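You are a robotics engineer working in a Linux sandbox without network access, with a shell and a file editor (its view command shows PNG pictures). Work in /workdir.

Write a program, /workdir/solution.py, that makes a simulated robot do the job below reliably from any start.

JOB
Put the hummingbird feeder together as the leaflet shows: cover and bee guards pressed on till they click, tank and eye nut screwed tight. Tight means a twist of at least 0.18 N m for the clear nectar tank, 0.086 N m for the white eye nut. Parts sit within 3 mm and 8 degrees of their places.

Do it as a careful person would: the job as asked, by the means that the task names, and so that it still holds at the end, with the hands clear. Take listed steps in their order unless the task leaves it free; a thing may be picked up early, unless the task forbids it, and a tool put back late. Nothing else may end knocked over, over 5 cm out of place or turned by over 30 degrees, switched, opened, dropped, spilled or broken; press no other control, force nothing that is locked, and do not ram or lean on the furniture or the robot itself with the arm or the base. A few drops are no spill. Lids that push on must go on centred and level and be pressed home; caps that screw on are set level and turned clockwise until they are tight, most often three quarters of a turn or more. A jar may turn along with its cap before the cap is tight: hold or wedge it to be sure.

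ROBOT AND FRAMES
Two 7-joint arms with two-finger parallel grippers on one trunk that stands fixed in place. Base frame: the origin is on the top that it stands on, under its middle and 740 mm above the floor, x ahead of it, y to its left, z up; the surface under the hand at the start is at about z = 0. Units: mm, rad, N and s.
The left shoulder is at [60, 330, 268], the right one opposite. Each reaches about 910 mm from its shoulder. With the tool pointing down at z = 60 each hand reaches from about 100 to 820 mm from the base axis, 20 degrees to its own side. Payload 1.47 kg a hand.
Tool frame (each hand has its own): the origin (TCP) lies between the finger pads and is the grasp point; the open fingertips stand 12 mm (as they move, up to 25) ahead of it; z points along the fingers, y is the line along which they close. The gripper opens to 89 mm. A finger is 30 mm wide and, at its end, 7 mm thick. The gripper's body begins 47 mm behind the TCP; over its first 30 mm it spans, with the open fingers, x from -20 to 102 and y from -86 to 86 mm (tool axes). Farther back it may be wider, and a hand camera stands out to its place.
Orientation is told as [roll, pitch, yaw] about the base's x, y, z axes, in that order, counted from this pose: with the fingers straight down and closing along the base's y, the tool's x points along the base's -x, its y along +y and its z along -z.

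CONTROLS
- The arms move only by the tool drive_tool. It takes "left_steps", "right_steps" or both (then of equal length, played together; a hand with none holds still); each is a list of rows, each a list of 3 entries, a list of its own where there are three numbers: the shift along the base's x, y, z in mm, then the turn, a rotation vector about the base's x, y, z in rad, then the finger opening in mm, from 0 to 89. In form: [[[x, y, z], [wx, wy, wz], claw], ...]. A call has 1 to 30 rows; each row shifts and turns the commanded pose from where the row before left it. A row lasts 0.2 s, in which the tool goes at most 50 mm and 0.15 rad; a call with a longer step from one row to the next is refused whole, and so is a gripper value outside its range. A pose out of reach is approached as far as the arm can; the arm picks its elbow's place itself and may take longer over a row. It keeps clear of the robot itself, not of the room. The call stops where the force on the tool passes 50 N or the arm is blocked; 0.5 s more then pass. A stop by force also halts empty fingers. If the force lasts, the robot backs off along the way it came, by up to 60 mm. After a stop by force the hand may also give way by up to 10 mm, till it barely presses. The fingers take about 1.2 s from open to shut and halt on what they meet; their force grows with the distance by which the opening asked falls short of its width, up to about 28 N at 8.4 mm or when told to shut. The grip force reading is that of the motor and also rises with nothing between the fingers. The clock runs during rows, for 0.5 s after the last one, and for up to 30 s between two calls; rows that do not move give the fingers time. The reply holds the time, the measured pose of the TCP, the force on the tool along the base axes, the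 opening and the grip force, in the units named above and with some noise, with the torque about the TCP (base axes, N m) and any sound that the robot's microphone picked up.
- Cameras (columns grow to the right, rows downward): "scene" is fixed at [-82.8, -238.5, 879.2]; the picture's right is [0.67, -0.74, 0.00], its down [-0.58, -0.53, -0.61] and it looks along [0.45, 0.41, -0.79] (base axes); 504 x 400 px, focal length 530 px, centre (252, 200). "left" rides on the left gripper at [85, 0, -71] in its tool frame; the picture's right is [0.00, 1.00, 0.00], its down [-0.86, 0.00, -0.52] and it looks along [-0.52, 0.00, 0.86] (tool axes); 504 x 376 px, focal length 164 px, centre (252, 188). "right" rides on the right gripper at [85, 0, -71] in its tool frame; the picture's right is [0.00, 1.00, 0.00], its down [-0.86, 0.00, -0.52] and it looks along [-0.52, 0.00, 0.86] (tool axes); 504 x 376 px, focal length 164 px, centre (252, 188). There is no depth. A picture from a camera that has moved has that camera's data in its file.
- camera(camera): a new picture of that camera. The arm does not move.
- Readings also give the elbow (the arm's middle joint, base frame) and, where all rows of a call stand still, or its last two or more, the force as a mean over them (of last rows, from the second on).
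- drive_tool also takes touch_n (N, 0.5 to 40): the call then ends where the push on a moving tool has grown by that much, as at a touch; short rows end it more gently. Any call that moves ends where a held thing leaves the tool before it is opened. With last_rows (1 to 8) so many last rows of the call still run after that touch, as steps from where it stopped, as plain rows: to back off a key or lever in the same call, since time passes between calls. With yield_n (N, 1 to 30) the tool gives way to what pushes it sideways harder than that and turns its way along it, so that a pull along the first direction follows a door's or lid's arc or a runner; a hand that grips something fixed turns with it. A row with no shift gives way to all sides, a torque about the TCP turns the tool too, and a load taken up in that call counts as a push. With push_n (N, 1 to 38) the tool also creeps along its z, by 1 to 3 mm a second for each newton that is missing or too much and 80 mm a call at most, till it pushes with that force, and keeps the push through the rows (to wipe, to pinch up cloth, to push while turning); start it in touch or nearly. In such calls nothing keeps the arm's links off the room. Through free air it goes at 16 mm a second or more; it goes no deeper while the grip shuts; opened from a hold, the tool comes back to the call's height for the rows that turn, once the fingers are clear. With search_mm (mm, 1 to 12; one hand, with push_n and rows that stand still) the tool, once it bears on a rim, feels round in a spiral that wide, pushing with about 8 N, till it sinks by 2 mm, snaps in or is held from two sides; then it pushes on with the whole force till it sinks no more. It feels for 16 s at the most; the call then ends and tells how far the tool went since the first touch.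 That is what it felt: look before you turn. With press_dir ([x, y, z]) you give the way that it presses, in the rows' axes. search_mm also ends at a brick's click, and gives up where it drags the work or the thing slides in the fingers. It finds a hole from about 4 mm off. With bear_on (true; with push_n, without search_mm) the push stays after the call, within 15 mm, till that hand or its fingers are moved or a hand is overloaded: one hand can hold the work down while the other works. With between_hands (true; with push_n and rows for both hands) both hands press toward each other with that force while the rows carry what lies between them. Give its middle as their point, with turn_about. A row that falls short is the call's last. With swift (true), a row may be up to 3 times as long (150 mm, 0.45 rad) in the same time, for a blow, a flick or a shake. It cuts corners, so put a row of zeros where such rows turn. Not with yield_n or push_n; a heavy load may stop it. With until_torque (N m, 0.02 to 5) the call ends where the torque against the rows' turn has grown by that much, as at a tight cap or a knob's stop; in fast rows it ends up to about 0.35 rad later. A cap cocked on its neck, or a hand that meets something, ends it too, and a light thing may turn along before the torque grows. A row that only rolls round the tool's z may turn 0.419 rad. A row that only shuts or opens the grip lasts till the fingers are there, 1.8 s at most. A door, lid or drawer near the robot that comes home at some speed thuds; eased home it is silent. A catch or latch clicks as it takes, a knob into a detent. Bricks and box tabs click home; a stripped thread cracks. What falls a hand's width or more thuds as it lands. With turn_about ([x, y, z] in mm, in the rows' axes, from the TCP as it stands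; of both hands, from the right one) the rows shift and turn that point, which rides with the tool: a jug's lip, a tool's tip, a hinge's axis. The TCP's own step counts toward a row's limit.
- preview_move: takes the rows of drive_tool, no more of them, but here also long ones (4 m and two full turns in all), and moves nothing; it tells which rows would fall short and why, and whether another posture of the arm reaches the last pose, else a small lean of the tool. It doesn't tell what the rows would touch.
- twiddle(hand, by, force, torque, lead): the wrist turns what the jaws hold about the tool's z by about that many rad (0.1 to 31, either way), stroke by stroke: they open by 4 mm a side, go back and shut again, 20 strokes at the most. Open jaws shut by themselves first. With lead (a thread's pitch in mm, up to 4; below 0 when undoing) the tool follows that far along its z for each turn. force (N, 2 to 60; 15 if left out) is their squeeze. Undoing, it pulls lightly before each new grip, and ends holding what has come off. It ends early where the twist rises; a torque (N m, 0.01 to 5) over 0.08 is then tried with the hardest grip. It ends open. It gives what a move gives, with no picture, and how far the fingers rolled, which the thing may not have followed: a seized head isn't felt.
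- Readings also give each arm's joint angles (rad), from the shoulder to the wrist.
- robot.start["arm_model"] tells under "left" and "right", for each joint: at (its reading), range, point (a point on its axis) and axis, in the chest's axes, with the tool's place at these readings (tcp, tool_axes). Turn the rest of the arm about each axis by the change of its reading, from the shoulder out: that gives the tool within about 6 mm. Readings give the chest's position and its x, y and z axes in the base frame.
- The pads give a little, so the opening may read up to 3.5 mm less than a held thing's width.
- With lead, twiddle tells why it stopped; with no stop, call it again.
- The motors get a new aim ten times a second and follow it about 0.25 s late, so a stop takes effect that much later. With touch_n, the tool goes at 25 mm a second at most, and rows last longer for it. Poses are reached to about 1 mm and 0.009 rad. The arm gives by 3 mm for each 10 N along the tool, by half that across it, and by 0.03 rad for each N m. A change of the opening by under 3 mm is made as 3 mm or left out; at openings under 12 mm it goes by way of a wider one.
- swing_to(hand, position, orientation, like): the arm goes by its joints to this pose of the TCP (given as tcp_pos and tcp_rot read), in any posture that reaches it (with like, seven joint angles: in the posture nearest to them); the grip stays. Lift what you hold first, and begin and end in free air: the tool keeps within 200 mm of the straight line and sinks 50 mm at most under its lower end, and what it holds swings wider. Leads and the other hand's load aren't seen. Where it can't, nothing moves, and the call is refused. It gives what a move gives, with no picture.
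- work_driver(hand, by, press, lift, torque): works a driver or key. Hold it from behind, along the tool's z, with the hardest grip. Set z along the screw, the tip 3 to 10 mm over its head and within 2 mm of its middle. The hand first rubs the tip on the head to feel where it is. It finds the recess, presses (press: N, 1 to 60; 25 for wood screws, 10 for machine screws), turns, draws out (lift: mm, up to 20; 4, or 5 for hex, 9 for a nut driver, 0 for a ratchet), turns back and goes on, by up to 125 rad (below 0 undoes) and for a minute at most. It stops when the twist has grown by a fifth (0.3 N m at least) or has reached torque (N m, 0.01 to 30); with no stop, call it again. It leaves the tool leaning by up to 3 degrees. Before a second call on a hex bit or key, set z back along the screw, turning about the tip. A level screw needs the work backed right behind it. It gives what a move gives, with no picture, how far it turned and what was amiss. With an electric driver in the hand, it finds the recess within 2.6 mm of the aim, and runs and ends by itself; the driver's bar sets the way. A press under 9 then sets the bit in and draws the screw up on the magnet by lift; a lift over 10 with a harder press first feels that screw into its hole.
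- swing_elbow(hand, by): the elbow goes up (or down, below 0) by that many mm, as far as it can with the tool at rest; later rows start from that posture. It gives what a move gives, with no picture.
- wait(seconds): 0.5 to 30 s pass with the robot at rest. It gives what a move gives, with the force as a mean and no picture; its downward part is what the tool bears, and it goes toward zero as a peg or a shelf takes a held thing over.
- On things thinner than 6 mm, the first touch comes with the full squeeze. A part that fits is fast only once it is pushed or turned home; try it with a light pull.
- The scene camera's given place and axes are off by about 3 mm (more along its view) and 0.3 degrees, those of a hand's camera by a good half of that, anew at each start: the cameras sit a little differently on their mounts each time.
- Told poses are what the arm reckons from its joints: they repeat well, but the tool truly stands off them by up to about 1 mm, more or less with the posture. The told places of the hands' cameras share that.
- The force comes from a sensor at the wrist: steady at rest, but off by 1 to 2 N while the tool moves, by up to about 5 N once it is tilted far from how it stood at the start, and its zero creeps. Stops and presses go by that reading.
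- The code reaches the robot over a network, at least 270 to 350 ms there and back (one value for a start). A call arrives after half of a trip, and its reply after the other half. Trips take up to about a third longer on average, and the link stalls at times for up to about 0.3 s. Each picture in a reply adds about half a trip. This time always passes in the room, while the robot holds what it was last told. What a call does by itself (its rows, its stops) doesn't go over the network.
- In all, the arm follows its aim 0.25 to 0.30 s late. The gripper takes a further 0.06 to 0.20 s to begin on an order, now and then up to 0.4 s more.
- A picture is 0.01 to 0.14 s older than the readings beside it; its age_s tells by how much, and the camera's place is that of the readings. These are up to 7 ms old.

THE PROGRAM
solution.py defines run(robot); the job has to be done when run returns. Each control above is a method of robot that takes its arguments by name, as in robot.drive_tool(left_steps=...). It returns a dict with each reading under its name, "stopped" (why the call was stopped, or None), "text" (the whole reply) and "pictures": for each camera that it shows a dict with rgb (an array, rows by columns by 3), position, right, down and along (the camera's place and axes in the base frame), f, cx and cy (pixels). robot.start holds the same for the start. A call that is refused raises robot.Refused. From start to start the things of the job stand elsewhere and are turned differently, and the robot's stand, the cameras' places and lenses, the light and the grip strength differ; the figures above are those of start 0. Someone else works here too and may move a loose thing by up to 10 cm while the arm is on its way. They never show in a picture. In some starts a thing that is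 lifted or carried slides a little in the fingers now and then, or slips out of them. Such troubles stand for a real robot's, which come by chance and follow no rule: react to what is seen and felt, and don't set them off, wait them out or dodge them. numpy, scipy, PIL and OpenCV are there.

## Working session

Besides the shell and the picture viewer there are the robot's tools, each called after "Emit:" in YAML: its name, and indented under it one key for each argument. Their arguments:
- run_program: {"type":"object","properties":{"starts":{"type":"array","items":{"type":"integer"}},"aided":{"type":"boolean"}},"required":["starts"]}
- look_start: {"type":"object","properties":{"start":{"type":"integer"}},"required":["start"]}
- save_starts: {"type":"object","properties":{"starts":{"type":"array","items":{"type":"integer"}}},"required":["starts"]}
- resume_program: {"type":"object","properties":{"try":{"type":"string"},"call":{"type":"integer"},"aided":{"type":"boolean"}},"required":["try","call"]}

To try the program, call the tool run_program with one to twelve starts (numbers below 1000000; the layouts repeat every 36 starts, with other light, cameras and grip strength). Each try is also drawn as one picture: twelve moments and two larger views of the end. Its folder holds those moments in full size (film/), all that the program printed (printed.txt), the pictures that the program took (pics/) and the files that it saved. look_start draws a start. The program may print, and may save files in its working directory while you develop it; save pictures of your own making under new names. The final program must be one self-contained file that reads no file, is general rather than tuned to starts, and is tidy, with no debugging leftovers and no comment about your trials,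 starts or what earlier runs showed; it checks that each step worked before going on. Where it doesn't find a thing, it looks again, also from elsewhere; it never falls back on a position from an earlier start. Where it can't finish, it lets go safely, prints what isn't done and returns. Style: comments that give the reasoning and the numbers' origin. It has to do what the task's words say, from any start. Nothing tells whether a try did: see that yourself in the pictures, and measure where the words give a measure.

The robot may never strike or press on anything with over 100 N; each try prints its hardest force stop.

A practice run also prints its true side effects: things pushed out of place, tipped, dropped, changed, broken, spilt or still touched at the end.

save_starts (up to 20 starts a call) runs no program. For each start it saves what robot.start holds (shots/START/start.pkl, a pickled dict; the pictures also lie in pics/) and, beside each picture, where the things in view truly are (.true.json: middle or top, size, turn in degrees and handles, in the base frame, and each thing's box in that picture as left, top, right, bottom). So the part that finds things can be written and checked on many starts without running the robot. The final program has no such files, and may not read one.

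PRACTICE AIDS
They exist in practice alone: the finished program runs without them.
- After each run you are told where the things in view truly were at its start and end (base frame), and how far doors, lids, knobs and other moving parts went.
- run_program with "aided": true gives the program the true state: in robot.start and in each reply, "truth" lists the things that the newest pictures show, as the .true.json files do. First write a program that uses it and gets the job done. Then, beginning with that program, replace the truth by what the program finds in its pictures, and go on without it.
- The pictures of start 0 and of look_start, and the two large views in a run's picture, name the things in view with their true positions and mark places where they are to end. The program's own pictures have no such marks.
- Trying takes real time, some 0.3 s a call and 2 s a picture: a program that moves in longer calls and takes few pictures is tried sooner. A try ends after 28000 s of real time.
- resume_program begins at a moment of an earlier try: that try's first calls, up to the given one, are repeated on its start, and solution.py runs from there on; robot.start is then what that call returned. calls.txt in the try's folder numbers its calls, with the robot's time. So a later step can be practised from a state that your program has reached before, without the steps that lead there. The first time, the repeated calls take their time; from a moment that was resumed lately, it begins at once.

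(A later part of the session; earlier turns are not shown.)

```bash
cd /workdir; awk -F'[# ]' '$2>=843 && $2<=1230' runs/033_start17/notes.txt | cut -c1-200 | head -90; grep -n "press\|snap" runs/033_start17/notes.txt | head -12 | cut -c1-200
```

```text
#843 1414s feeder rain hat [378.2 -80.3 136.6] yaw -49.3 tilt 0.8 0.93
#843 1414s seated ant moat [ 0.22  0.42 -0.26] 0.17 0.89 0.86
#843 1414s ===== eye nut try 1
#843 1418s plan eye nut [174.5 221.4  14.1] yaw 13.5 tilt 103.3 right Spot cost 4.97 w 22.2 lean 17>17 to [519. 100.  14.]
#851 1433s inspect eye nut True [169.8 224.6  14.1] yaw 12.4 tilt 102.9 (0.39, 0.96, 2) 19
#851 1437s plan eye nut [169.8 224.6  14.1] yaw 12.4 tilt 102.9 right Spot cost 4.99 w 22.2 lean 17>17 to [390. 138.  14.]
#866 1461s held eye nut [-0.26 -0.    1.7 ] [ 0.1   0.23 -0.99] moved 1.40 found 0.48 0.82
#872 1470s ===== eye nut try 2
#872 1474s plan eye nut [390.5 138.2  15.2] yaw -30.2 tilt 102.7 left Spot cost 4.27 w 29.4 lean 28>58 to [583. 185.   3.]
#883 1491s inspect eye nut True [393.1 137.7  14.3] yaw 148.3 tilt 103.9 (0.72, 0.82, 2) 19
#883 1492s plan eye nut [393.1 137.7  14.3] yaw 148.3 tilt 103.9 left Spot cost 4.32 w 29.4 lean 29>58 to [602. 266.   3.]
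#899 1511s held eye nut [-0.19  0.02  1.58] [-1.03  0.5   1.07] moved 1.32 found 0.58 0.69
#903 1516s ===== eye nut try 3
#903 1516s plan eye nut [602.1 266.3   2.8] yaw 164.8 tilt 17.4 left Seat cost 0.42 w 8.2 lean 17>0 to [378. -81. 188.]
#908 1523s inspect eye nut True [603.4 267.3   0.1] yaw -19.9 tilt 0.4 (0.59, 0.99, 2) 19
#908 1523s plan eye nut [603.4 267.3   0.1] yaw -19.9 tilt 0.4 left Seat cost 0.30 w 8.2 lean 0>0 to [378. -81. 188.]
#921 1548s held eye nut [ 0.58 -0.02 -0.82] [-0.09  1.38 -0.02] moved 0.33 found 1.00 1.00
#921 1548s feeder rain hat [378.2 -80.4 136. ] yaw -49.3 tilt 1.1 0.91
#924 1559s touch eye nut [ 0.45 -0.55  9.07]
#927 1588s twist -0.03 2.13 7 [379.1 -80.8 245.4] [-0.8  0.2  1.2]
#929 1600s twist -0.01 2.19 6 [379.8 -81.9 245.2] [-0.6  2.2  7.2]
#931 1610s twist -0.01 2.25 5 [379.1 -81.6 245.2] [ 0.7  0.3 10.3]
#933 1621s twist -0.01 2.31 4 [379.  -81.9 245.2] [ 0.8  0.3 11.2]
#935 1632s twist 0.00 2.37 3 [379.1 -81.9 245.2] [-0.7  0.7 13.9]
#937 1644s twist 0.00 2.43 2 [378.9 -82.  245.1] [ 0.7  0.8 16.2]
#939 1657s twist 0.00 2.49 1 [378.9 -81.8 245. ] [-0.3  0.7 17.9]
#941 1669s twist 0.00 2.55 0 [378.7 -81.7 245. ] [ 0.8 -0.5 18.8]
#943 1688s twist -0.01 4.91 0 [377.2 -79.9 245. ] [ 0.4 -0.1  6.5]
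#944 1696s pull 2.70
#951 1737s twist 0.01 8.04 0 [379.5 -81.6 245.8] [-0.7  0.9  6.7]
#957 1774s twist 0.01 11.19 0 [378.9 -84.1 245.4] [-0.8 -2.1  7.8]
#963 1811s twist 0.02 14.33 0 [379.2 -81.9 243. ] [-0.3  1.4  7.1]
#969 1838s twist 0.01 16.15 7 [379.5 -83.3 244.2] [-1.6  0.1  0.9]
#971 1849s twist 0.01 16.21 6 [380.  -84.5 244.3] [-2.9  3.1 21.3]
#973 1859s twist 0.02 16.27 5 [379.7 -84.  244.3] [-0.8  0.1 23. ]
#975 1870s twist 0.01 16.33 4 [379.8 -83.4 244.1] [ 0.5 -3.7 24.5]
#977 1881s twist 0.03 16.39 3 [379.6 -83.1 244.1] [ 1.6 -4.7 26.9]
#979 1892s twist 0.02 16.45 2 [379.2 -83.1 244.1] [ 2.5 -5.1 29.3]
#981 1905s twist 0.02 16.50 1 [379.  -82.9 244. ] [ 3.4 -5.9 31.6]
#983 1919s twist 0.03 16.56 0 [379.  -82.8 243.9] [ 2.4 -5.7 33.2]
#985 1935s twist -0.01 17.46 0 [374.8 -76.6 244.3] [-1.3 -1.8  6.3]
#991 1988s twist 0.00 20.30 7 [379.4 -81.9 242.5] [-1.  -0.1  1.3]
#993 2003s twist 0.05 20.36 6 [380.4 -84.4 241.2] [-4.1  5.3 31. ]
#995 2016s twist 0.05 20.42 5 [380.  -83.9 241. ] [-2.4  3.9 34.7]
#997 2029s twist 0.02 20.48 4 [379.2 -82.4 238.7] [ 0.   1.1 31.4]
#999 2042s twist 0.03 20.54 3 [379.3 -81.9 238.6] [-0.1  0.7 35. ]
#1001 2053s twist 0.03 20.59 2 [379.3 -81.9 238.5] [ 0.8  1.7 34.8]
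#1003 2063s twist 0.03 20.66 1 [379.4 -81.5 238.3] [ 1.   1.7 34.5]
#1005 2074s twist 0.03 20.72 0 [379.2 -81.3 238.3] [ 1.9  1.  35.7]
#1009 2093s TROUBLE the eye nut has come off its thread
#1018 2109s ===== eye nut try 4
#1065 2200s survey [] bar0:0.93 blo0:0.82 per0:0.00 per0:0.00 per0:0.00 per0:0.00 flo0:0.00 flo0:0.00 flo0:0.00 flo0:0.00 gua0:0.00 gua0:0.00 gua0:0.00 gua0:0.00 tan0:0.00 hat0:0.00 moa0:0.00 nut1:0.5
#1065 2202s plan eye nut [445.8 -44.8  14.1] yaw -38.1 tilt 102.9 left Spot cost 4.23 w 29.4 lean 35>58 to [601. 263.   2.]
#1072 2230s inspect eye nut False [445.8 -44.8  14.1] yaw -38.1 tilt 102.9 (0.77, 0.68, 1) 19
#1072 2250s plan eye nut [369.9 -16.6  60.1] yaw -160.4 tilt 95.5 right Spot cost 5.59 w 22.2 lean 32>18 to [310. 158.  18.]
#1083 2343s inspect eye nut False [369.9 -16.6  60.1] yaw -160.4 tilt 95.5 (0.83, 0.68, 2) 19
#1083 2391s plan eye nut [ 357.8 -166.7    0. ] yaw 120.4 tilt 0.1 None
#1139 2562s survey ['eye nut'] bar0:0.93 blo0:0.82 per0:0.00 per0:0.00 per0:0.00 per0:0.00 flo0:0.00 flo0:0.00 flo0:0.00 flo0:0.00 gua0:0.00 gua0:0.00 gua0:0.00 gua0:0.00 tan0:0.00 hat0:0.00 moa0:0.00
#1179 2612s survey ['eye nut'] bar0:0.93 blo0:0.82 per0:0.00 per0:0.00 per0:0.00 per0:0.00 flo0:0.00 flo0:0.00 flo0:0.00 flo0:0.00 gua0:0.00 gua0:0.00 gua0:0.00 gua0:0.00 tan0:0.00 hat0:0.00 moa0:0.00
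#1222 2661s survey ['eye nut'] bar0:0.93 blo0:0.82 per0:0.00 per0:0.00 per0:0.00 per0:0.00 flo0:0.00 flo0:0.00 flo0:0.00 flo0:0.00 gua0:0.00 gua0:0.00 gua0:0.00 gua0:0.00 tan0:0.00 hat0:0.00 moa0:0.00
#1222 2661s TROUBLE no eye nut is to be found
#1222 2662s ===== eye nut try 5
10:#94 133s press 15 [ 0.6  0.6 -0.2] [-3.4 -2.7 15.1] []
11:#95 135s press 22 [ 0.9  0.8 -0.3] [-4.1 -2.8 20.6] []
12:#96 138s press 30 [ 1.1  0.8 -0.4] [-4.9 -3.2 27.8] []
13:#97 140s press 38 [ 0.8  0.7 -3.5] [-5.9 -3.4 37.2] ['snap']
116:#490 730s press 15 [ 1.4  0.7 -1.1] [-3.6 -2.2 15.6] ['snap']
126:#518 774s press 15 [ 1.2  1.3 -0.3] [-2.6 -3.  15.6] []
127:#519 779s press 22 [ 1.6  1.7 -1.3] [-2.4 -0.7 20.8] ['snap']
137:#551 833s press 15 [1.8 1.7 0. ] [-2.1 -1.9 15.1] []
138:#552 837s press 22 [ 1.7  1.6 -0.1] [-0.1  0.2 19.2] []
139:#553 842s press 30 [ 1.5  1.9 -5.3] [-0.7 -0.8 28.1] []
140:#564 862s press 15 [ 2.2  1.6 -2.4] [-0.9 -1.1 14. ] []
141:#565 868s press 22 [ 2.2  1.3 -2.9] [-0.8 -1.  21.3] []
```

View /workdir/runs/033_start17/film.png

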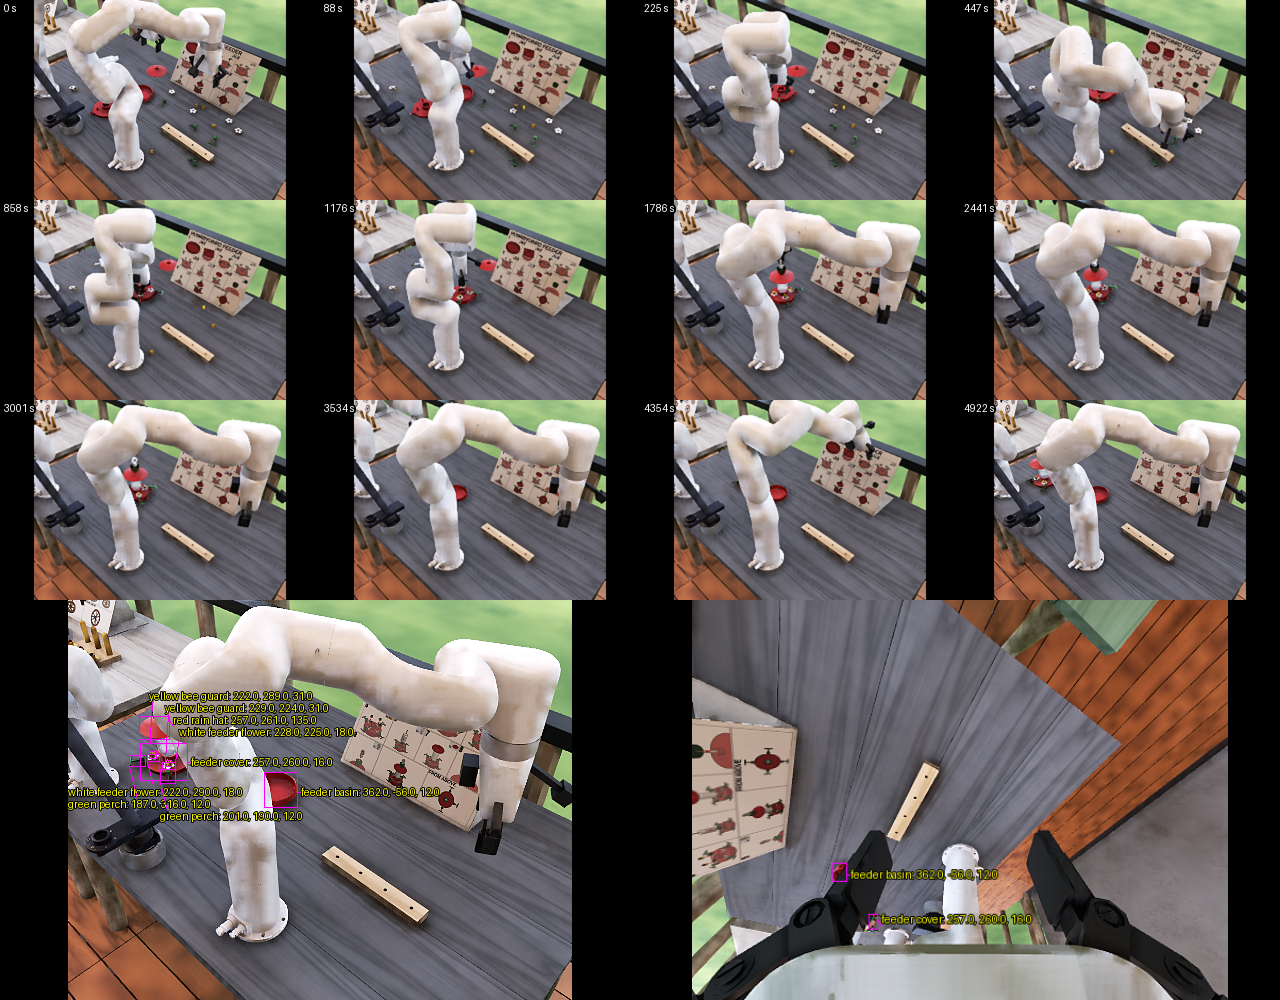

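```bash
cd /workdir; cat dev/l.sh; dev/l.sh 033_start17 921 1012 210 | grep -v " wai \|^#"
```

```text
#!/bin/sh
# dev/l.sh RUN from to : log lines
awk -v a=$2 -v b=$3 '{n=$1; sub("#","",n); if (n+0>=a && n+0<=b) print}' /workdir/runs/$1/log.txt | sed 's/would fall short//; s/left hand/L/g; s/right hand/R/g' | cut -c1-${4:-200}
921 cam l 
922 dri l 1  p [377.8, -81.2, 257.0] r [ 0.    0.   -1.65] F [-0.8, 0.2, 1.0] Tz 0.01 op 7.9 sw -1 q7 2.423 ['stops so far: 1, the hardest at 50 N']
923 dri l 1  p [377.9, -81.1, 256.9] r [-0.   -0.01 -1.65] F [-0.8, 0.2, 0.9] Tz 0.01 op 7.9 sw -1 q7 2.416 ['stops so far: 1, the hardest at 50 N']
924 dri l 19 {'touch_n': 7} p [378.7, -81.6, 247.8] r [-0.   -0.01 -1.65] F [-0.8, 0.3, 1.0] Tz 0.01 op 7.9 sw -1 q7 2.416 ['stops so far: 1, the hardest at 50 N', 'stopped in row 10 (L): touch']
926 dri l 25 {'push_n': 7, 'until_torque': 0.05159999999999999} p [379.1, -80.8, 245.4] r [-0.  -0.   2.5] F [-0.6, 0.5, 1.4] Tz -0.02 op 7.9 sw -3 q7 0.307 ['stops so far: 1, the hardest at 50 N', 'stopped in 
928 dri l 4 {'push_n': 7.739999999999999} p [379.8, -81.8, 245.2] r [-0.   -0.    2.45] F [-0.7, 2.3, 7.2] Tz 0.01 op 7.9 sw -3 q7 0.262 ['stops so far: 1, the hardest at 50 N']
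930 dri l 4 {'push_n': 9.739999999999998} p [379.3, -81.5, 245.2] r [-0.    0.    2.39] F [0.9, 0.4, 9.4] Tz 0.01 op 7.9 sw -3 q7 0.197 ['stops so far: 1, the hardest at 50 N']
932 dri l 4 {'push_n': 11.739999999999998} p [379.0, -81.9, 245.2] r [-0.    0.    2.33] F [0.9, 0.2, 10.7] Tz 0.01 op 7.9 sw -3 q7 0.141 ['stops so far: 1, the hardest at 50 N']
934 dri l 4 {'push_n': 13.739999999999998} p [379.1, -81.9, 245.2] r [-0.    0.    2.27] F [-0.8, 0.8, 14.0] Tz 0.02 op 7.9 sw -3 q7 0.077 ['stops so far: 1, the hardest at 50 N']
936 dri l 4 {'push_n': 15.739999999999998} p [378.9, -82.0, 245.1] r [-0.01  0.    2.21] F [0.8, 0.9, 16.2] Tz 0.01 op 7.9 sw -3 q7 0.023 ['stops so far: 1, the hardest at 50 N']
938 dri l 4 {'push_n': 17.74} p [378.9, -81.9, 245.0] r [-0.01  0.01  2.15] F [-0.4, 0.8, 18.1] Tz 0.01 op 7.9 sw -3 q7 -0.037 ['stops so far: 1, the hardest at 50 N']
940 dri l 4 {'push_n': 19.74} p [378.8, -81.7, 245.0] r [-0.01  0.01  2.09] F [1.0, -0.6, 18.9] Tz 0.02 op 7.9 sw -3 q7 -0.096 ['stops so far: 1, the hardest at 50 N']
942 dri l 12 {'push_n': 7, 'until_torque': 0.05159999999999999} p [377.2, -79.9, 245.0] r [-0.01 -0.   -0.27] F [0.4, 0.3, 7.6] Tz -0.01 op 7.9 sw -5 q7 -2.443 ['stops so far: 1, the hardest at 50 N']
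944 dri l 6  p [376.2, -78.9, 247.0] r [-0.01 -0.   -0.27] F [-0.8, 0.4, -1.8] Tz 0.0 op 7.9 sw -5 q7 -2.447 ['stops so far: 1, the hardest at 50 N']
945 dri l 4  p [377.0, -79.7, 244.9] r [-0.01  0.   -0.27] F [0.1, 1.2, 5.4] Tz -0.01 op 7.9 sw -5 q7 -2.443 ['stops so far: 1, the hardest at 50 N']
946 dri l 11  p [377.6, -81.5, 243.6] r [ 0.   -0.    2.87] F [-0.8, 0.3, 1.1] Tz 0.0 op 40.8 sw -3 q7 0.674 ['stops so far: 1, the hardest at 50 N']
947 dri l 1  p [379.2, -81.5, 246.8] r [0.01 0.   2.87] F [-0.7, 0.5, 1.0] Tz 0.0 op 40.4 sw -3 q7 0.668 ['stops so far: 1, the hardest at 50 N']
949 dri l 1  p [379.1, -81.3, 246.6] r [0.   0.   2.87] F [-0.5, 0.9, 0.9] Tz 0.0 op 7.9 sw -3 q7 0.668 ['stops so far: 1, the hardest at 50 N']
950 dri l 16 {'push_n': 7, 'until_torque': 0.05159999999999999} p [379.5, -81.6, 245.8] r [-0.01 -0.   -0.27] F [-0.8, 1.0, 6.7] Tz 0.02 op 7.9 sw -6 q7 -2.428 ['stops so far: 1, the hardest at 50 N']
952 dri l 11  p [378.1, -81.1, 241.7] r [0.01 0.   2.88] F [-0.8, 0.5, 1.1] Tz 0.0 op 41.5 sw -3 q7 0.681 ['stops so far: 1, the hardest at 50 N']
953 dri l 1  p [378.9, -81.9, 246.0] r [0.   0.01 2.87] F [-0.8, 0.4, 1.0] Tz 0.0 op 41.5 sw -3 q7 0.688 ['stops so far: 1, the hardest at 50 N']
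955 dri l 1  p [378.9, -81.7, 245.7] r [0.   0.01 2.87] F [-0.7, 1.0, 1.0] Tz 0.0 op 7.9 sw -3 q7 0.686 ['stops so far: 1, the hardest at 50 N']
956 dri l 16 {'push_n': 7, 'until_torque': 0.05159999999999999} p [379.0, -84.0, 245.4] r [-0.01  0.   -0.27] F [-0.8, -2.1, 7.7] Tz 0.02 op 7.9 sw -7 q7 -2.428 ['stops so far: 1, the hardest at 50 N']
958 dri l 11  p [379.1, -79.3, 241.0] r [0.01 0.   2.88] F [-0.6, 0.3, 1.1] Tz -0.01 op 41.5 sw -3 q7 0.675 ['stops so far: 1, the hardest at 50 N']
959 dri l 1  p [378.1, -81.2, 244.6] r [0.   0.01 2.86] F [-0.9, 0.4, 0.9] Tz 0.0 op 41.5 sw -3 q7 0.677 ['stops so far: 1, the hardest at 50 N']
961 dri l 1  p [377.9, -81.6, 244.4] r [0.   0.   2.86] F [-0.8, -0.3, 0.8] Tz 0.0 op 7.9 sw -3 q7 0.677 ['stops so far: 1, the hardest at 50 N']
962 dri l 16 {'push_n': 7, 'until_torque': 0.05159999999999999} p [379.3, -81.8, 243.0] r [-0.01  0.   -0.28] F [-0.5, 1.4, 6.9] Tz 0.03 op 7.9 sw -7 q7 -2.428 ['stops so far: 1, the hardest at 50 N']
964 dri l 11  p [378.0, -80.8, 240.0] r [ 0.   -0.    2.87] F [-0.6, 0.2, 1.1] Tz 0.0 op 40.4 sw -4 q7 0.681 ['stops so far: 1, the hardest at 50 N']
965 dri l 1  p [378.6, -81.9, 244.7] r [-0.    0.    2.86] F [-0.8, 0.4, 0.8] Tz 0.0 op 40.4 sw -4 q7 0.677 ['stops so far: 1, the hardest at 50 N']
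967 dri l 1  p [378.8, -81.9, 244.7] r [-0.    0.    2.86] F [-0.6, 0.7, 0.9] Tz 0.0 op 7.9 sw -4 q7 0.677 ['stops so far: 1, the hardest at 50 N']
968 dri l 16 {'push_n': 7, 'until_torque': 0.05159999999999999} p [379.0, -83.3, 244.2] r [-0.01  0.    1.03] F [-1.4, 0.6, 1.4] Tz 0.01 op 7.9 sw -5 q7 -1.129 ['stops so far: 1, the hardest at 50 N', 'stopped 
970 dri l 4 {'push_n': 21.74} p [380.0, -84.5, 244.3] r [-0.02  0.    0.98] F [-3.1, 3.3, 21.4] Tz 0.01 op 7.9 sw -5 q7 -1.18 ['stops so far: 1, the hardest at 50 N']
972 dri l 4 {'push_n': 23.74} p [379.7, -84.0, 244.3] r [-0.03  0.    0.92] F [-0.8, 0.0, 23.1] Tz 0.02 op 7.9 sw -5 q7 -1.243 ['stops so far: 1, the hardest at 50 N']
974 dri l 4 {'push_n': 25.74} p [379.8, -83.5, 244.1] r [-0.03  0.    0.86] F [0.6, -3.9, 24.5] Tz 0.02 op 7.9 sw -5 q7 -1.304 ['stops so far: 1, the hardest at 50 N']
976 dri l 4 {'push_n': 27.74} p [379.6, -83.2, 244.1] r [-0.04  0.    0.8 ] F [1.9, -5.0, 26.8] Tz 0.03 op 8.4 sw -5 q7 -1.367 ['stops so far: 1, the hardest at 50 N']
978 dri l 4 {'push_n': 29.74} p [379.3, -83.1, 244.1] r [-0.04  0.    0.74] F [2.7, -5.3, 29.1] Tz 0.03 op 8.4 sw -5 q7 -1.431 ['stops so far: 1, the hardest at 50 N']
980 dri l 4 {'push_n': 31.74} p [379.0, -82.9, 244.1] r [-0.04  0.    0.68] F [3.6, -5.9, 31.5] Tz 0.03 op 8.4 sw -5 q7 -1.491 ['heard: pop', 'stops so far: 1, the hardest at 50 N']
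982 dri l 4 {'push_n': 33.739999999999995} p [379.0, -82.9, 243.9] r [-0.04  0.    0.62] F [2.6, -6.0, 33.0] Tz 0.03 op 8.4 sw -5 q7 -1.552 ['stops so far: 1, the hardest at 50 N']
984 dri l 5 {'push_n': 7, 'until_torque': 0.05159999999999999} p [374.9, -76.6, 244.3] r [-0.02  0.   -0.28] F [-1.4, -1.9, 6.4] Tz 0.0 op 7.9 sw -6 q7 -2.447 ['stops so far: 1, the hardest at 50 N']
986 dri l 11  p [378.2, -79.7, 239.0] r [ 0.01 -0.    2.86] F [-0.8, 0.1, 0.9] Tz 0.0 op 41.5 sw -4 q7 0.677 ['stops so far: 1, the hardest at 50 N']
987 dri l 1  p [378.8, -81.7, 243.2] r [0.   0.   2.86] F [-0.9, 0.2, 0.9] Tz 0.0 op 41.5 sw -4 q7 0.684 ['stops so far: 1, the hardest at 50 N']
989 dri l 1  p [378.9, -81.6, 242.9] r [0.   0.   2.86] F [-0.8, 0.5, 0.9] Tz 0.0 op 7.9 sw -4 q7 0.684 ['stops so far: 1, the hardest at 50 N']
990 dri l 16 {'push_n': 7, 'until_torque': 0.05159999999999999} p [379.3, -82.0, 242.5] r [-0.01  0.    0.02] F [-0.9, 0.2, 1.5] Tz 0.0 op 7.9 sw -7 q7 -2.128 ['stops so far: 1, the hardest at 50 N', 'stopped i
992 dri l 4 {'push_n': 35.739999999999995} p [380.3, -84.3, 241.2] r [-0.01 -0.02 -0.04] F [-4.4, 5.8, 31.2] Tz 0.06 op 7.9 sw -7 q7 -2.175 ['stops so far: 1, the hardest at 50 N']
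994 dri l 4 {'push_n': 36} p [380.0, -83.9, 241.0] r [-0.02 -0.03 -0.1 ] F [-2.4, 3.8, 34.1] Tz 0.05 op 7.9 sw -7 q7 -2.239 ['stops so far: 1, the hardest at 50 N']
996 dri l 4 {'push_n': 36} p [379.2, -82.3, 238.7] r [-0.01 -0.03 -0.16] F [0.1, 0.9, 31.1] Tz 0.02 op 7.9 sw -7 q7 -2.297 ['stops so far: 1, the hardest at 50 N']
998 dri l 4 {'push_n': 36} p [379.3, -81.9, 238.6] r [-0.01 -0.03 -0.22] F [-0.1, 0.8, 35.0] Tz 0.03 op 7.9 sw -7 q7 -2.361 ['stops so far: 1, the hardest at 50 N']
1000 dri l 4 {'push_n': 36} p [379.3, -81.9, 238.5] r [-0.01 -0.04 -0.27] F [0.9, 1.8, 34.8] Tz 0.03 op 7.9 sw -7 q7 -2.412 ['stops so far: 1, the hardest at 50 N']
1002 dri l 4 {'push_n': 36} p [379.5, -81.5, 238.4] r [-0.01 -0.04 -0.34] F [0.9, 1.8, 34.6] Tz 0.03 op 7.9 sw -7 q7 -2.482 ['stops so far: 1, the hardest at 50 N']
1004 dri l 4 {'push_n': 36} p [379.2, -81.3, 238.3] r [-0.01 -0.04 -0.39] F [1.9, 1.0, 35.7] Tz 0.03 op 7.9 sw -7 q7 -2.532 ['stops so far: 1, the hardest at 50 N']
1006 dri l 11  p [372.9, -76.0, 217.9] r [0.01 0.04 2.74] F [-0.5, -0.2, 1.3] Tz -0.01 op 40.4 sw -3 q7 0.572 ['stops so far: 1, the hardest at 50 N']
1007 dri l 1  p [378.4, -81.5, 243.3] r [0.   0.   2.75] F [-0.6, 0.2, 1.0] Tz 0.0 op 40.4 sw -5 q7 0.574 ['stops so far: 1, the hardest at 50 N']
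1009 dri l 1  p [378.4, -81.5, 243.2] r [0.   0.   2.75] F [-0.8, 0.1, 0.9] Tz 0.0 op 0.0 sw -5 q7 0.574 ['stops so far: 1, the hardest at 50 N']
1010 pre l 
1011 dri l 29  p [259.4, 675.8, 349.1] r [-0.    0.   -2.09] F [-0.7, -0.1, 1.2] Tz 0.0 op 0.0 sw -12 q7 0.14 ['stops so far: 1, the hardest at 50 N']
1012 pre r 
```

```bash
cd /workdir; for s in 12 14 15 18 20 33; do echo "== $s"; sed -n '/touch eye nut/,$p' runs/033_start$s/notes.txt | grep twist | awk '{printf "%s/%s/%s ",$4,$5,$6} END{print ""}'; done; sed -n 1,60p dev/rec.py
```

```text
== 12
0.01/3.97/0 0.01/7.10/0 0.02/10.24/0 0.02/13.39/0 0.02/16.53/0 0.01/19.66/0 0.03/22.80/0 0.01/25.93/0 -0.00/29.08/0 0.01/32.22/0 0.01/35.35/0 -0.01/37.67/7 0.02/37.73/6 0.04/37.79/5 0.03/37.84/4 0.05/37.90/3 0.05/37.96/2 0.07/38.01/2 0.07/38.08/2 0.08/38.13/2 0.09/38.18/2 0.11/38.25/2 0.14/38.30/2 
== 14
-0.01/4.14/0 -0.01/7.28/0 0.01/10.42/0 0.01/13.57/0 0.00/16.71/0 0.01/19.84/0 -0.00/22.98/0 0.01/26.13/0 0.01/29.26/0 0.01/32.40/0 0.01/35.54/0 0.01/37.60/7 0.03/37.65/6 0.03/37.71/5 0.05/37.77/4 0.07/37.83/3 0.06/37.89/2 0.08/37.94/2 0.08/38.00/2 0.09/38.06/2 0.09/38.11/2 0.12/38.17/2 0.03/38.23/2 0.06/38.29/1 0.09/38.35/2 0.12/38.41/2 0.11/38.46/2 0.17/38.52/2 
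== 15
0.03/3.25/0 0.01/6.39/0 0.03/9.53/0 0.00/12.68/0 0.02/15.81/0 0.01/18.95/0 0.01/22.10/0 0.01/25.24/0 0.02/28.37/0 0.02/31.52/0 0.03/34.66/0 -0.02/37.71/7 0.04/37.77/6 0.05/37.83/5 0.06/37.89/4 0.07/37.95/3 0.08/38.01/2 0.09/38.06/2 0.09/38.12/2 0.11/38.18/2 0.13/38.24/2 
== 18
0.01/3.74/0 -0.01/6.88/0 0.01/10.02/0 0.01/13.17/0 0.01/16.31/0 0.01/19.46/0 0.02/22.58/0 0.01/25.74/0 0.02/28.88/0 0.01/32.01/0 -0.00/33.91/7 0.02/33.97/6 0.03/34.03/5 0.03/34.09/4 0.03/34.15/3 0.04/34.21/2 0.04/34.27/1 0.04/34.33/0 0.02/35.14/0 0.01/38.29/0 -0.02/39.58/7 0.04/39.64/6 0.03/39.70/5 0.08/39.75/4 0.09/39.81/3 0.11/39.87/2 0.10/39.93/2 0.16/39.99/2 
== 20
0.00/4.25/0 0.01/7.40/0 0.02/10.54/0 0.01/13.68/0 0.02/16.83/0 0.01/19.96/0 0.01/23.11/0 0.01/26.26/0 0.02/29.41/0 0.01/32.55/0 0.02/35.68/0 -0.01/37.94/7 0.01/38.00/6 0.06/38.05/5 0.09/38.11/4 0.13/38.16/3 0.15/38.22/2 
== 33
0.01/4.29/0 -0.01/7.42/0 0.01/10.56/0 0.00/13.71/0 0.01/16.85/0 0.01/20.00/0 0.01/23.14/0 0.01/26.27/0 0.01/29.42/0 0.01/32.56/0 0.00/35.70/0 0.00/38.06/7 0.02/38.12/6 0.07/38.18/5 0.07/38.23/4 0.08/38.29/3 0.09/38.35/2 0.15/38.41/2 
# load(run) -> rig, {call: Picture}
import os,glob,pickle,types,time,sys
os.environ['OMP_NUM_THREADS']='1'
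for f in sorted(glob.glob('/workdir/src/*.py')): exec(compile(open(f).read(),f,'exec'))
np.set_printoptions(precision=2,suppress=True,linewidth=170)
def unpack(r):
    r=dict(r); r['pictures']={k:dict(v,rgb=cv2.imdecode(v['rgb'],1)) for k,v in r['pictures'].items()}; return r
def load(run,lo=0,hi=10**9):
    f=open(f'/workdir/runs/{run}/record.pkl','rb'); w=Watcher(types.SimpleNamespace(start=unpack(pickle.load(f)))); rig=w.rig; n=0; P={}
    w.find_leaflet()
    while n<hi:
        try: c,r=pickle.load(f)
        except EOFError: break
        n+=1
        if isinstance(r,str): continue
        rig.reply.update({k:v for k,v in r.items() if k!='pictures'})
        if c=='camera' and n>=lo:
            (h,s),=unpack(r)['pictures'].items(); P[n]=rig.picture(h,s) if h!='scene' else Picture(s,rig.shapes())
    return w,P
def show(X): return f"{X[:3,3].round(1)} yaw {heading(X[:3,0])/DEG:.0f} tilt {angle_between(X[:3,2],EZ)/DEG:.0f}"
def overlay(pics,items,path='v/a.png',size=300,zoom=1.3):
    tiles=[]; h=size//2
    for p in pics:
        kind,X=items[0]; c=p.project(apply(X,kind.middle)); d=(apply(X,kind.middle)-p.eye)@p.axes[:,2]; s=h/(max(kind.radius,22)/d*p.f*zoom)
        M=np.array([[s,0,h-s*c[0]],[0,s,h-s*c[1]]]); im=cv2.warpAffine(p.rgb,M,(size,size),flags=cv2.INTER_CUBIC); im=(np.clip(im/255,0,1)**.7*255).astype(np.uint8)
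        for kind,X in items:
            _,uv,_,o=model_edges(kind,X,p,[],kind.creases)
            for (u,v),oo in zip(uv*s+M[:,2],o):
                if 0<=u<size-1 and 0<=v<size-1: im[int(v+.5),int(u+.5)]=(0,255,255) if oo else (255,0,255)
        tiles.append(im)
    im=np.concatenate(tiles,1)[...,::-1]
    if path: cv2.imwrite(path,im)
    return im
def brief(S): return ' '.join(f"{t.kind.name.split()[-1][:3]}{t.kind.lie_of(t.X)[0]}:{t.rating:.2f}" for t in S.things)
```

```bash
cd /workdir; awk -F'[# ]' '$2>=1625' runs/033_start17/notes.txt | cut -c1-170 | head -40; grep -n "heard" runs/03[13]_*/log.txt | grep -v "heard: snap" | sed 's/ p \[.*heard/ heard/' | cut -c1-170; grep -n "hardest" runs/033_start17/log.txt | head -1 | cut -c1-400;  grep -n "hardest" runs/033_start33/log.txt | head -1 | cut -c1-400
```

```text
#1625 3175s survey ['eye nut'] bar0:0.93 blo0:0.82 per0:0.00 per0:0.00 per0:0.00 per0:0.00 flo0:0.00 flo0:0.00 flo0:0.00 flo0:0.00 gua0:0.00 gua0:0.00 gua0:0.00 gua0:0.00
#1625 3175s TROUBLE no eye nut is to be found
#1625 3175s ===== eye nut try 8
#1671 3255s survey [] bar0:0.93 blo0:0.82 per0:0.00 per0:0.00 per0:0.00 per0:0.00 flo0:0.00 flo0:0.00 flo0:0.00 flo0:0.00 gua0:0.00 gua0:0.00 gua0:0.00 gua0:0.00 tan0:0.0
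#1671 3262s plan eye nut [482.4 -32.1  11.1] yaw 139.4 tilt 82.6 right Spot cost 5.59 w 8.2 lean 37>37 to [305. 160.  12.]
#1679 3310s inspect eye nut False [482.4 -32.1  11.1] yaw 139.4 tilt 82.6 (0.72, 0.57, 2) 19
#1679 3325s plan eye nut [284.  -69.   14.1] yaw -97.6 tilt 103.0 None
#1687 3418s plan eye nut [440.  -74.2  14.1] yaw -88.9 tilt 103.1 None
#1692 3452s TROUBLE the right hand did not arrive (stopped in row 30 (right hand): the force on the tool passed its limit at 52 N (the readings are from after the stop); 
#1697 3468s TROUBLE the left hand did not arrive (out of reach)
#1697 3488s plan eye nut [440.  -74.2  14.1] yaw -88.9 tilt 103.1 None
#1697 3509s plan eye nut [ 535.7 -106.8   14.1] yaw 45.7 tilt 102.9 right Spot cost 4.13 w 22.2 lean 2>2 to [290. 122.  14.]
#1699 3593s TROUBLE the left hand did not arrive (out of reach)
#1704 3608s ===== eye nut try 9
#1748 3662s survey ['eye nut'] bar0:0.93 blo0:0.82 per0:0.00 per0:0.00 per0:0.00 per0:0.00 flo0:0.00 flo0:0.00 flo0:0.00 flo0:0.00 gua0:0.00 gua0:0.00 gua0:0.00 gua0:0.00
#1794 3733s TROUBLE the left hand did not arrive (out of reach)
#1804 3766s survey ['wooden block'] bar0:0.93 per0:0.00 per0:0.00 per0:0.00 per0:0.00 flo0:0.00 flo0:0.00 flo0:0.00 flo0:0.00 gua0:0.00 gua0:0.00 gua0:0.00 gua0:0.00 tan0
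#1804 3766s plan eye nut [554.8 353.8   0. ] yaw 124.3 tilt 0.0 left Seat cost 0.51 w 8.2 lean 0>0 to [378. -81. 188.]
#1812 3783s inspect eye nut False [554.8 353.8   0. ] yaw 124.3 tilt 0.0 (0.66, 0.5, 1) 18
#1856 3845s survey [] bar0:0.93 per0:0.00 per0:0.00 per0:0.00 per0:0.00 flo0:0.00 flo0:0.00 flo0:0.00 flo0:0.00 gua0:0.00 gua0:0.00 gua0:0.00 gua0:0.00 tan0:0.00 hat0:0.0
#1856 3852s plan eye nut [ 336.1 -148.5    0. ] yaw 9.2 tilt 0.0 left Spot cost 1.44 w 8.2 lean 30>30 to [580. 240.   0.]
#1862 3913s inspect eye nut False [ 336.1 -148.5    0. ] yaw 9.2 tilt 0.0 (0.75, 0.45, 1) 18
#1916 4011s survey ['eye nut'] bar0:0.93 per0:0.00 per0:0.00 per0:0.00 per0:0.00 flo0:0.00 flo0:0.00 flo0:0.00 flo0:0.00 gua0:0.00 gua0:0.00 gua0:0.00 gua0:0.00 tan0:0.00
#1957 4063s survey ['eye nut'] bar0:0.93 per0:0.00 per0:0.00 per0:0.00 per0:0.00 flo0:0.00 flo0:0.00 flo0:0.00 flo0:0.00 gua0:0.00 gua0:0.00 gua0:0.00 gua0:0.00 tan0:0.00
#2007 4135s survey [] bar0:0.93 per0:0.00 per0:0.00 per0:0.00 per0:0.00 flo0:0.00 flo0:0.00 flo0:0.00 flo0:0.00 gua0:0.00 gua0:0.00 gua0:0.00 gua0:0.00 tan0:0.00 hat0:0.0
#2007 4180s plan eye nut [ 345.5 -145.4    0. ] yaw 141.0 tilt 0.1 None
#2057 4266s survey [] bar0:0.93 per0:0.00 per0:0.00 per0:0.00 per0:0.00 flo0:0.00 flo0:0.00 flo0:0.00 flo0:0.00 gua0:0.00 gua0:0.00 gua0:0.00 gua0:0.00 tan0:0.00 hat0:0.0
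#2057 4276s plan eye nut [ 325.2 -146.2   11.1] yaw 24.7 tilt 82.6 None
#2108 4398s survey [] bar0:0.93 per0:0.00 per0:0.00 per0:0.00 per0:0.00 flo0:0.00 flo0:0.00 flo0:0.00 flo0:0.00 gua0:0.00 gua0:0.00 gua0:0.00 gua0:0.00 tan0:0.00 hat0:0.0
#2108 4403s plan eye nut [ 338.8 -147.5    0. ] yaw 31.4 tilt 0.1 left Spot cost 1.17 w 8.2 lean 23>22 to [580. 240.   0.]
#2114 4468s inspect eye nut False [ 338.8 -147.5    0. ] yaw 31.4 tilt 0.1 (0.77, 0.71, 1) 18
#2159 4538s survey [] bar0:0.93 per0:0.00 per0:0.00 per0:0.00 per0:0.00 flo0:0.00 flo0:0.00 flo0:0.00 flo0:0.00 gua0:0.00 gua0:0.00 gua0:0.00 gua0:0.00 tan0:0.00 hat0:0.0
#2159 4540s plan eye nut [ 330.1 -145.4    0. ] yaw 57.8 tilt 0.1 left Spot cost 0.75 w 8.2 lean 23>22 to [520. 120.   0.]
#2165 4557s inspect eye nut False [ 330.1 -145.4    0. ] yaw 57.8 tilt 0.1 (0.76, 0.64, 1) 18
#2214 4660s survey ['eye nut'] bar0:0.93 per0:0.00 per0:0.00 per0:0.00 per0:0.00 flo0:0.00 flo0:0.00 flo0:0.00 flo0:0.00 gua0:0.00 gua0:0.00 gua0:0.00 gua0:0.00 tan0:0.00
#2255 4719s TROUBLE the left hand can't get a view
#2255 4720s TROUBLE the right hand can't get a view
#2263 4743s survey [] bar0:0.93 per0:0.00 per0:0.00 per0:0.00 per0:0.00 flo0:0.00 flo0:0.00 flo0:0.00 flo0:0.00 gua0:0.00 gua0:0.00 gua0:0.00 gua0:0.00 tan0:0.00 hat0:0.0
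#2263 4743s plan eye nut [135.9 -30.9   0. ] yaw 101.2 tilt 0.1 left Seat cost 0.30 w 8.2 lean 0>0 to [378. -81. 188.]
#2270 4772s inspect eye nut False [135.9 -30.9   0. ] yaw 101.2 tilt 0.1 (0.67, 0.47, 2) 18
runs/031_start1/log.txt:943:748 dri l 18  heard: thud', 'stopped in row 10 (left hand): the held thing left the tool']
runs/031_start10/log.txt:485:385 dri l 1  heard: pop']
runs/031_start12/log.txt:765:618 dri r 1  heard: pop']
runs/033_start17/log.txt:1232:980 dri l 4 {'push_n': 31.74} heard: pop', 'stops so far: 1, the hardest at 50 N']
runs/033_start33/log.txt:872:697 dri l 3  heard: thud', 'stops so far: 1, the hardest at 50 N']
runs/033_start33/log.txt:932:753 dri l 1  heard: thud', 'stops so far: 1, the hardest at 50 N', 'stopped in row 1 (left hand): the held thing left the tool']
runs/033_start6/log.txt:540:429 dri r 1  heard: pop']
runs/033_start6/log.txt:763:609 dri r 4  heard: thud']
runs/033_start6/log.txt:989:790 dri l 15  heard: thud', 'stopped in row 13 (left hand): the held thing left the tool']
709:567 dri r 5 {'push_n': 38} p [376.3, -20.0, 69.6] r [ 0.02  0.01 -1.25] F [0.2, 0.5, 0.4] Tz 0.0 op 4.3 sw -3 q7 -1.175 ['heard: snap', 'stops so far: 1, the hardest at 50 N', 'stopped in row 5 (right hand): the force on the tool passed its limit at 50 N (the readings are from after the stop)']
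104:92 dri r 5 {'push_n': 38} p [351.1, -61.8, 52.2] r [-0.    0.   -2.71] F [0.3, -0.2, 1.0] Tz -0.01 op 40.4 sw 3 q7 0.38 ['heard: snap', 'stops so far: 1, the hardest at 50 N', 'stopped in row 3 (right hand): the force on the tool passed its limit at 50 N (the readings are from after the stop)']
```

```bash
cd /workdir; for s in 6 12 14 15 17 18 20 33; do echo "== $s"; sed -n '/touch tank/,/seated tank/p' runs/033_start$s/notes.txt | grep twist | sed 's/\[[^]]*\]//' | tr -d '[]' | awk '{printf "%s/%s/%s(%.0f,%.0f,%.0f) ",$4,$5,$6,$7,$8,$9} END{print ""}'; done
```

```text
== 6
0.03/4.64/0(-0,-0,6) 0.03/9.20/0(1,1,6) -0.02/12.48/7(0,-0,1) 0.17/12.54/6(-0,1,17) 0.19/12.59/5(2,-2,16) 0.21/12.65/4(1,-3,20) 0.24/12.71/3(0,-4,21) 0.28/12.76/2(-0,-2,24) 
== 12
0.01/4.65/0(0,2,5) 0.04/9.19/0(0,-1,6) -0.01/12.81/7(-2,-0,0) 0.18/12.86/6(-3,0,16) 0.13/12.92/5(1,1,16) 0.17/12.97/4(2,-1,19) 0.25/13.02/3(1,0,22) 0.23/13.09/2(2,-3,24) 0.25/13.14/2(2,-3,24) 0.30/13.20/2(-1,-2,29) 
== 14
0.03/4.49/0(-1,-2,8) 0.02/9.05/0(-1,1,7) 0.01/12.43/7(-1,1,-1) 0.16/12.48/6(-2,2,16) 0.17/12.54/5(1,2,15) 0.22/12.60/4(0,0,20) 0.23/12.66/3(3,-1,22) 0.28/12.71/2(2,-3,24) 
== 15
0.02/4.72/0(1,0,5) 0.02/9.28/0(0,-0,7) -0.01/12.52/7(1,1,1) 0.13/12.57/6(-0,3,15) 0.07/12.63/5(2,-2,17) 0.18/12.69/4(2,-2,20) 0.21/12.75/3(1,-3,21) 0.25/12.81/2(0,-2,23) 0.27/12.86/2(1,-1,25) 0.27/12.92/2(-0,0,27) 0.29/12.98/2(-0,-1,29) 
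== 17
0.04/4.60/0(-2,-1,6) 0.03/9.16/0(-1,1,6) -0.01/12.85/7(-0,0,2) 0.16/12.91/6(-1,2,17) 0.06/12.97/5(0,-1,17) 0.12/13.03/4(-0,-3,19) 0.23/13.09/3(-3,-1,22) 0.24/13.14/2(-4,-2,25) 0.29/13.20/2(-5,-1,27) 
== 18
0.03/4.53/0(-1,-2,7) 0.03/9.07/0(-0,-1,8) -0.01/12.92/7(0,-0,1) 0.16/12.97/6(0,0,16) 0.19/13.03/5(1,-1,18) 0.17/13.09/4(2,-3,20) 0.23/13.15/3(0,-3,23) 0.26/13.21/2(-1,-3,23) 0.30/13.26/2(-2,-1,27) 
== 20
0.03/4.48/0(1,-0,5) 0.04/9.03/0(1,-2,6) 0.01/12.64/7(-1,-1,1) 0.18/12.69/6(-2,-4,17) 0.18/12.76/5(1,0,18) 0.15/12.81/4(2,1,19) 0.23/12.86/3(2,-2,23) 0.29/12.92/2(1,-2,24) 
== 33
0.03/4.62/0(1,0,5) 0.03/9.17/0(1,-0,6) -0.03/12.55/7(0,0,1) 0.16/12.60/6(0,0,14) 0.16/12.66/5(2,2,18) 0.14/12.71/4(4,1,19) 0.26/12.77/3(4,-1,21) 0.24/12.83/2(3,-3,25) 0.31/12.88/2(2,-2,27) 
```

```bash
cd /workdir; dev/l.sh 033_start6 420 436 190; echo; dev/l.sh 031_start10 378 392 190; echo; dev/l.sh 031_start12 610 624 190
```

```text
420 dri r 2  p [380.6, -113.1, 83.0] r [-0.   -0.13 -2.31] F [-0.2, -0.9, 0.3] Tz 0.0 op 15.1 sw 0 q7 -0.202 
421 dri r 1  p [381.5, -111.2, 82.8] r [-0.   -0.13 -2.32] F [-0.3, -0.8, 0.2] Tz 0.01 op 15.1 sw 0 q7 -0.194 
422 dri r 1  p [380.7, -113.0, 83.9] r [-0.   -0.13 -2.32] F [0.1, -0.5, 0.4] Tz 0.0 op 15.1 sw 0 q7 -0.195 
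423 dri r 1  p [380.6, -111.9, 82.9] r [ 0.01 -0.13 -2.31] F [-0.1, -0.5, 0.5] Tz 0.0 op 15.1 sw 0 q7 -0.188 
424 dri r 1  p [381.4, -113.3, 82.8] r [-0.   -0.13 -2.32] F [0.0, -0.7, 0.5] Tz 0.0 op 15.1 sw 0 q7 -0.197 
425 dri r 17 {'touch_n': 7} p [381.8, -112.8, 69.7] r [-0.   -0.13 -2.32] F [0.0, -0.5, 1.5] Tz -0.01 op 15.1 sw 0 q7 -0.197 ['stopped in row 14 (R): touch']
#425 582s touch bee guard [ 0.82 -0.3   1.53]
426 dri r 5 {'push_n': 15} p [383.1, -112.0, 69.4] r [ 0.   -0.13 -2.32] F [-3.4, -2.8, 15.5] Tz 0.0 op 15.1 sw 0 q7 -0.195 
#426 586s press 15 [ 1.3  0.8 -0.3] [-3.4 -2.8 15.5] []
427 dri r 5 {'push_n': 22} p [383.2, -111.6, 69.1] r [ 0.   -0.12 -2.32] F [-3.1, -2.8, 20.4] Tz 0.01 op 15.1 sw 0 q7 -0.197 
#427 591s press 22 [ 1.4  1.2 -0.6] [-3.1 -2.8 20.4] []
428 dri r 5 {'push_n': 30} p [383.0, -111.4, 63.9] r [ 0.   -0.11 -2.32] F [-1.8, -2.6, 27.6] Tz 0.01 op 14.8 sw 0 q7 -0.197 ['heard: snap']
#428 596s press 30 [ 1.2  1.4 -5.8] [-1.8 -2.6 27.6] ['snap']
429 dri r 1  p [382.9, -111.5, 64.0] r [ 0.   -0.11 -2.32] F [0.0, -0.4, 0.5] Tz 0.0 op 28.1 sw 0 q7 -0.197 ['heard: pop']
430 dri r 2  p [378.1, -114.6, 66.8] r [ 0.   -0.13 -2.32] F [0.0, -0.8, 0.4] Tz -0.01 op 28.1 sw 0 q7 -0.194 
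431 pre r 
432 dri r 4  p [298.1, -202.1, 108.7] r [-0.   -0.13 -2.32] F [-0.2, -0.5, 0.2] Tz 0.0 op 88.9 sw 3 q7 -0.23 
433 cam r 
434 dri r 2  p [354.9, -141.0, 110.0] r [-0.   -0.13 -2.32] F [-0.1, -0.8, 0.5] Tz -0.01 op 88.9 sw 1 q7 -0.206 
435 cam r 
#435 606s feeder covered basin [ 345.  -150.3   16.6] yaw -133.6 tilt 0.1 0.88
#435 606s seated bee guard [0.13 0.04 2.  ] 3.76 0.71 0.77
#435 606s ===== bee guard try 1
#435 607s plan bee guard [ 216.1 -177.8    0. ] yaw 14.0 tilt 0.1 left Seat cost 1.35 w 16.0 lean 0>0 to [ 378. -182.   39.]
436 pre r 

378 dri l 1  p [576.9, 9.7, 83.9] r [-0.    0.    2.24] F [0.4, 0.1, 0.0] Tz 0.0 op 15.2 sw 1 q7 -0.361 
379 dri l 1  p [575.7, 8.9, 82.5] r [-0.   -0.    2.24] F [-0.3, 0.2, -0.3] Tz 0.0 op 15.2 sw 1 q7 -0.36 
380 dri l 1  p [576.1, 10.0, 83.9] r [-0.    0.    2.24] F [-0.1, 0.2, -0.3] Tz 0.0 op 15.2 sw 1 q7 -0.36 
381 dri l 17 {'touch_n': 7} p [576.9, 9.4, 69.6] r [-0.    0.    2.24] F [0.2, 0.3, 0.6] Tz 0.01 op 15.2 sw 2 q7 -0.372 ['stopped in row 14 (L): touch']
#381 512s touch bee guard [0.75 0.13 1.18]
382 dri l 5 {'push_n': 15} p [578.5, 8.0, 69.1] r [0.   0.01 2.24] F [-3.8, 2.6, 15.4] Tz 0.0 op 15.2 sw 2 q7 -0.375 
#382 518s press 15 [ 1.6 -1.4 -0.5] [-3.8  2.6 15.4] []
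383 dri l 5 {'push_n': 22} p [578.7, 8.2, 68.2] r [-0.    0.02  2.24] F [-2.1, 0.7, 20.5] Tz 0.0 op 14.8 sw 2 q7 -0.377 
#383 525s press 22 [ 1.8 -1.2 -1.4] [-2.1  0.7 20.5] []
384 dri l 5 {'push_n': 30} p [578.6, 7.9, 63.6] r [-0.01  0.02  2.24] F [-1.9, 0.6, 27.4] Tz 0.01 op 14.8 sw 2 q7 -0.377 ['heard: snap']
#384 531s press 30 [ 1.7 -1.5 -6. ] [-1.9  0.6 27.4] ['snap']
385 dri l 1  p [578.8, 8.2, 64.6] r [-0.01  0.02  2.24] F [0.0, 0.1, -0.2] Tz 0.0 op 27.6 sw 2 q7 -0.375 ['heard: pop']
386 dri l 2  p [573.8, 12.5, 63.5] r [0.   0.01 2.24] F [1.6, -1.3, 4.6] Tz 0.0 op 28.1 sw 2 q7 -0.38 
387 pre l 
388 dri l 7  p [502.8, 120.0, 104.8] r [0.   0.   2.24] F [-0.2, 0.0, 0.1] Tz 0.0 op 88.4 sw 1 q7 -0.482 
389 dri l 1  p [505.1, 118.4, 110.7] r [0.   0.   2.24] F [0.2, 0.4, -0.2] Tz 0.0 op 88.4 sw 1 q7 -0.48 
390 cam l 
391 dri l 2  p [558.4, 52.4, 109.3] r [0.   0.01 2.24] F [0.3, 0.4, 0.3] Tz 0.0 op 88.4 sw 1 q7 -0.417 
392 cam l 
#392 550s feeder covered basin [555.6  53.5  16.5] yaw 114.6 tilt 0.0 0.81
#392 551s seated bee guard [-0.27  0.05  1.5 ] 4.26 1.00 0.71
#392 551s ===== bee guard try 1
#392 551s plan bee guard [451.3 225.3  -0.4] yaw -8.1 tilt 0.1 left Seat cost 0.86 w 16.0 lean 0>0 to [536.  95.  39.]

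610 cam r 
611 dri r 2  p [450.5, -212.4, 111.1] r [-0.   -0.01 -2.54] F [-0.9, 0.1, -0.3] Tz 0.01 op 15.2 sw 0 q7 -0.311 
612 cam r 
#612 1079s held bee guard [-4.21 -0.11  6.14] [ 0.42  0.56 -0.17] moved 1.42 found 0.90 0.80
#612 1079s feeder covered basin [ 450.5 -212.9   15.8] yaw 49.6 tilt 0.0 0.92
613 dri r 2  p [420.8, -248.3, 83.4] r [-0.    0.   -2.54] F [-0.9, 0.4, -0.7] Tz 0.01 op 15.2 sw 0 q7 -0.393 
614 dri r 18 {'touch_n': 7} p [421.4, -248.1, 69.5] r [-0.    0.   -2.54] F [-0.9, 0.1, 0.5] Tz 0.0 op 15.2 sw 0 q7 -0.387 ['stopped in row 14 (R): touch']
#614 1088s touch bee guard [ 0.65 -0.22  1.69]
615 dri r 5 {'push_n': 15} p [423.5, -247.5, 69.2] r [ 0.    0.01 -2.54] F [-2.6, -0.5, 13.5] Tz 0.01 op 15.2 sw 0 q7 -0.387 
#615 1093s press 15 [ 2.1  0.6 -0.3] [-2.6 -0.5 13.5] []
616 dri r 5 {'push_n': 22} p [423.6, -247.4, 67.9] r [ 0.    0.02 -2.54] F [-2.7, -0.2, 20.2] Tz 0.01 op 14.7 sw 0 q7 -0.389 
#616 1098s press 22 [ 2.2  0.7 -1.6] [-2.7 -0.2 20.2] []
617 dri r 5 {'push_n': 30} p [424.1, -247.3, 63.9] r [ 0.    0.02 -2.54] F [-3.9, 0.1, 29.2] Tz 0.01 op 14.7 sw 0 q7 -0.393 ['heard: snap']
#617 1104s press 30 [ 2.7  0.8 -5.6] [-3.9  0.1 29.2] ['snap']
618 dri r 1  p [424.5, -247.3, 64.0] r [ 0.    0.02 -2.54] F [-0.3, 0.0, 0.5] Tz 0.02 op 27.5 sw 0 q7 -0.391 ['heard: pop']
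619 dri r 2  p [415.6, -249.9, 65.4] r [ 0.    0.01 -2.54] F [-0.6, 0.3, -0.5] Tz 0.01 op 27.5 sw 0 q7 -0.386 
620 dri r 3  p [380.7, -260.4, 110.2] r [ 0.    0.01 -2.53] F [-0.8, 0.4, -0.3] Tz 0.02 op 88.9 sw -1 q7 -0.417 
621 cam r 
622 dri r 2  p [450.0, -213.0, 110.2] r [ 0.01  0.   -2.53] F [-0.8, 0.4, -0.3] Tz 0.01 op 88.9 sw 0 q7 -0.311 
623 cam r 
#623 1121s feeder covered basin [ 445.4 -214.4   16.1] yaw 49.8 tilt 0.1 0.89
#623 1121s seated bee guard [-0.14 -0.32  1.31] 7.24 0.95 0.74
#623 1121s ===== bee guard try 1
#623 1122s plan bee guard [ 157.5 -306.2   -0.9] yaw 21.0 tilt 3.2 right Spot cost 4.00 w 16.0 lean 41>38 to [ 380. -500.    0.]
624 pre r 
```

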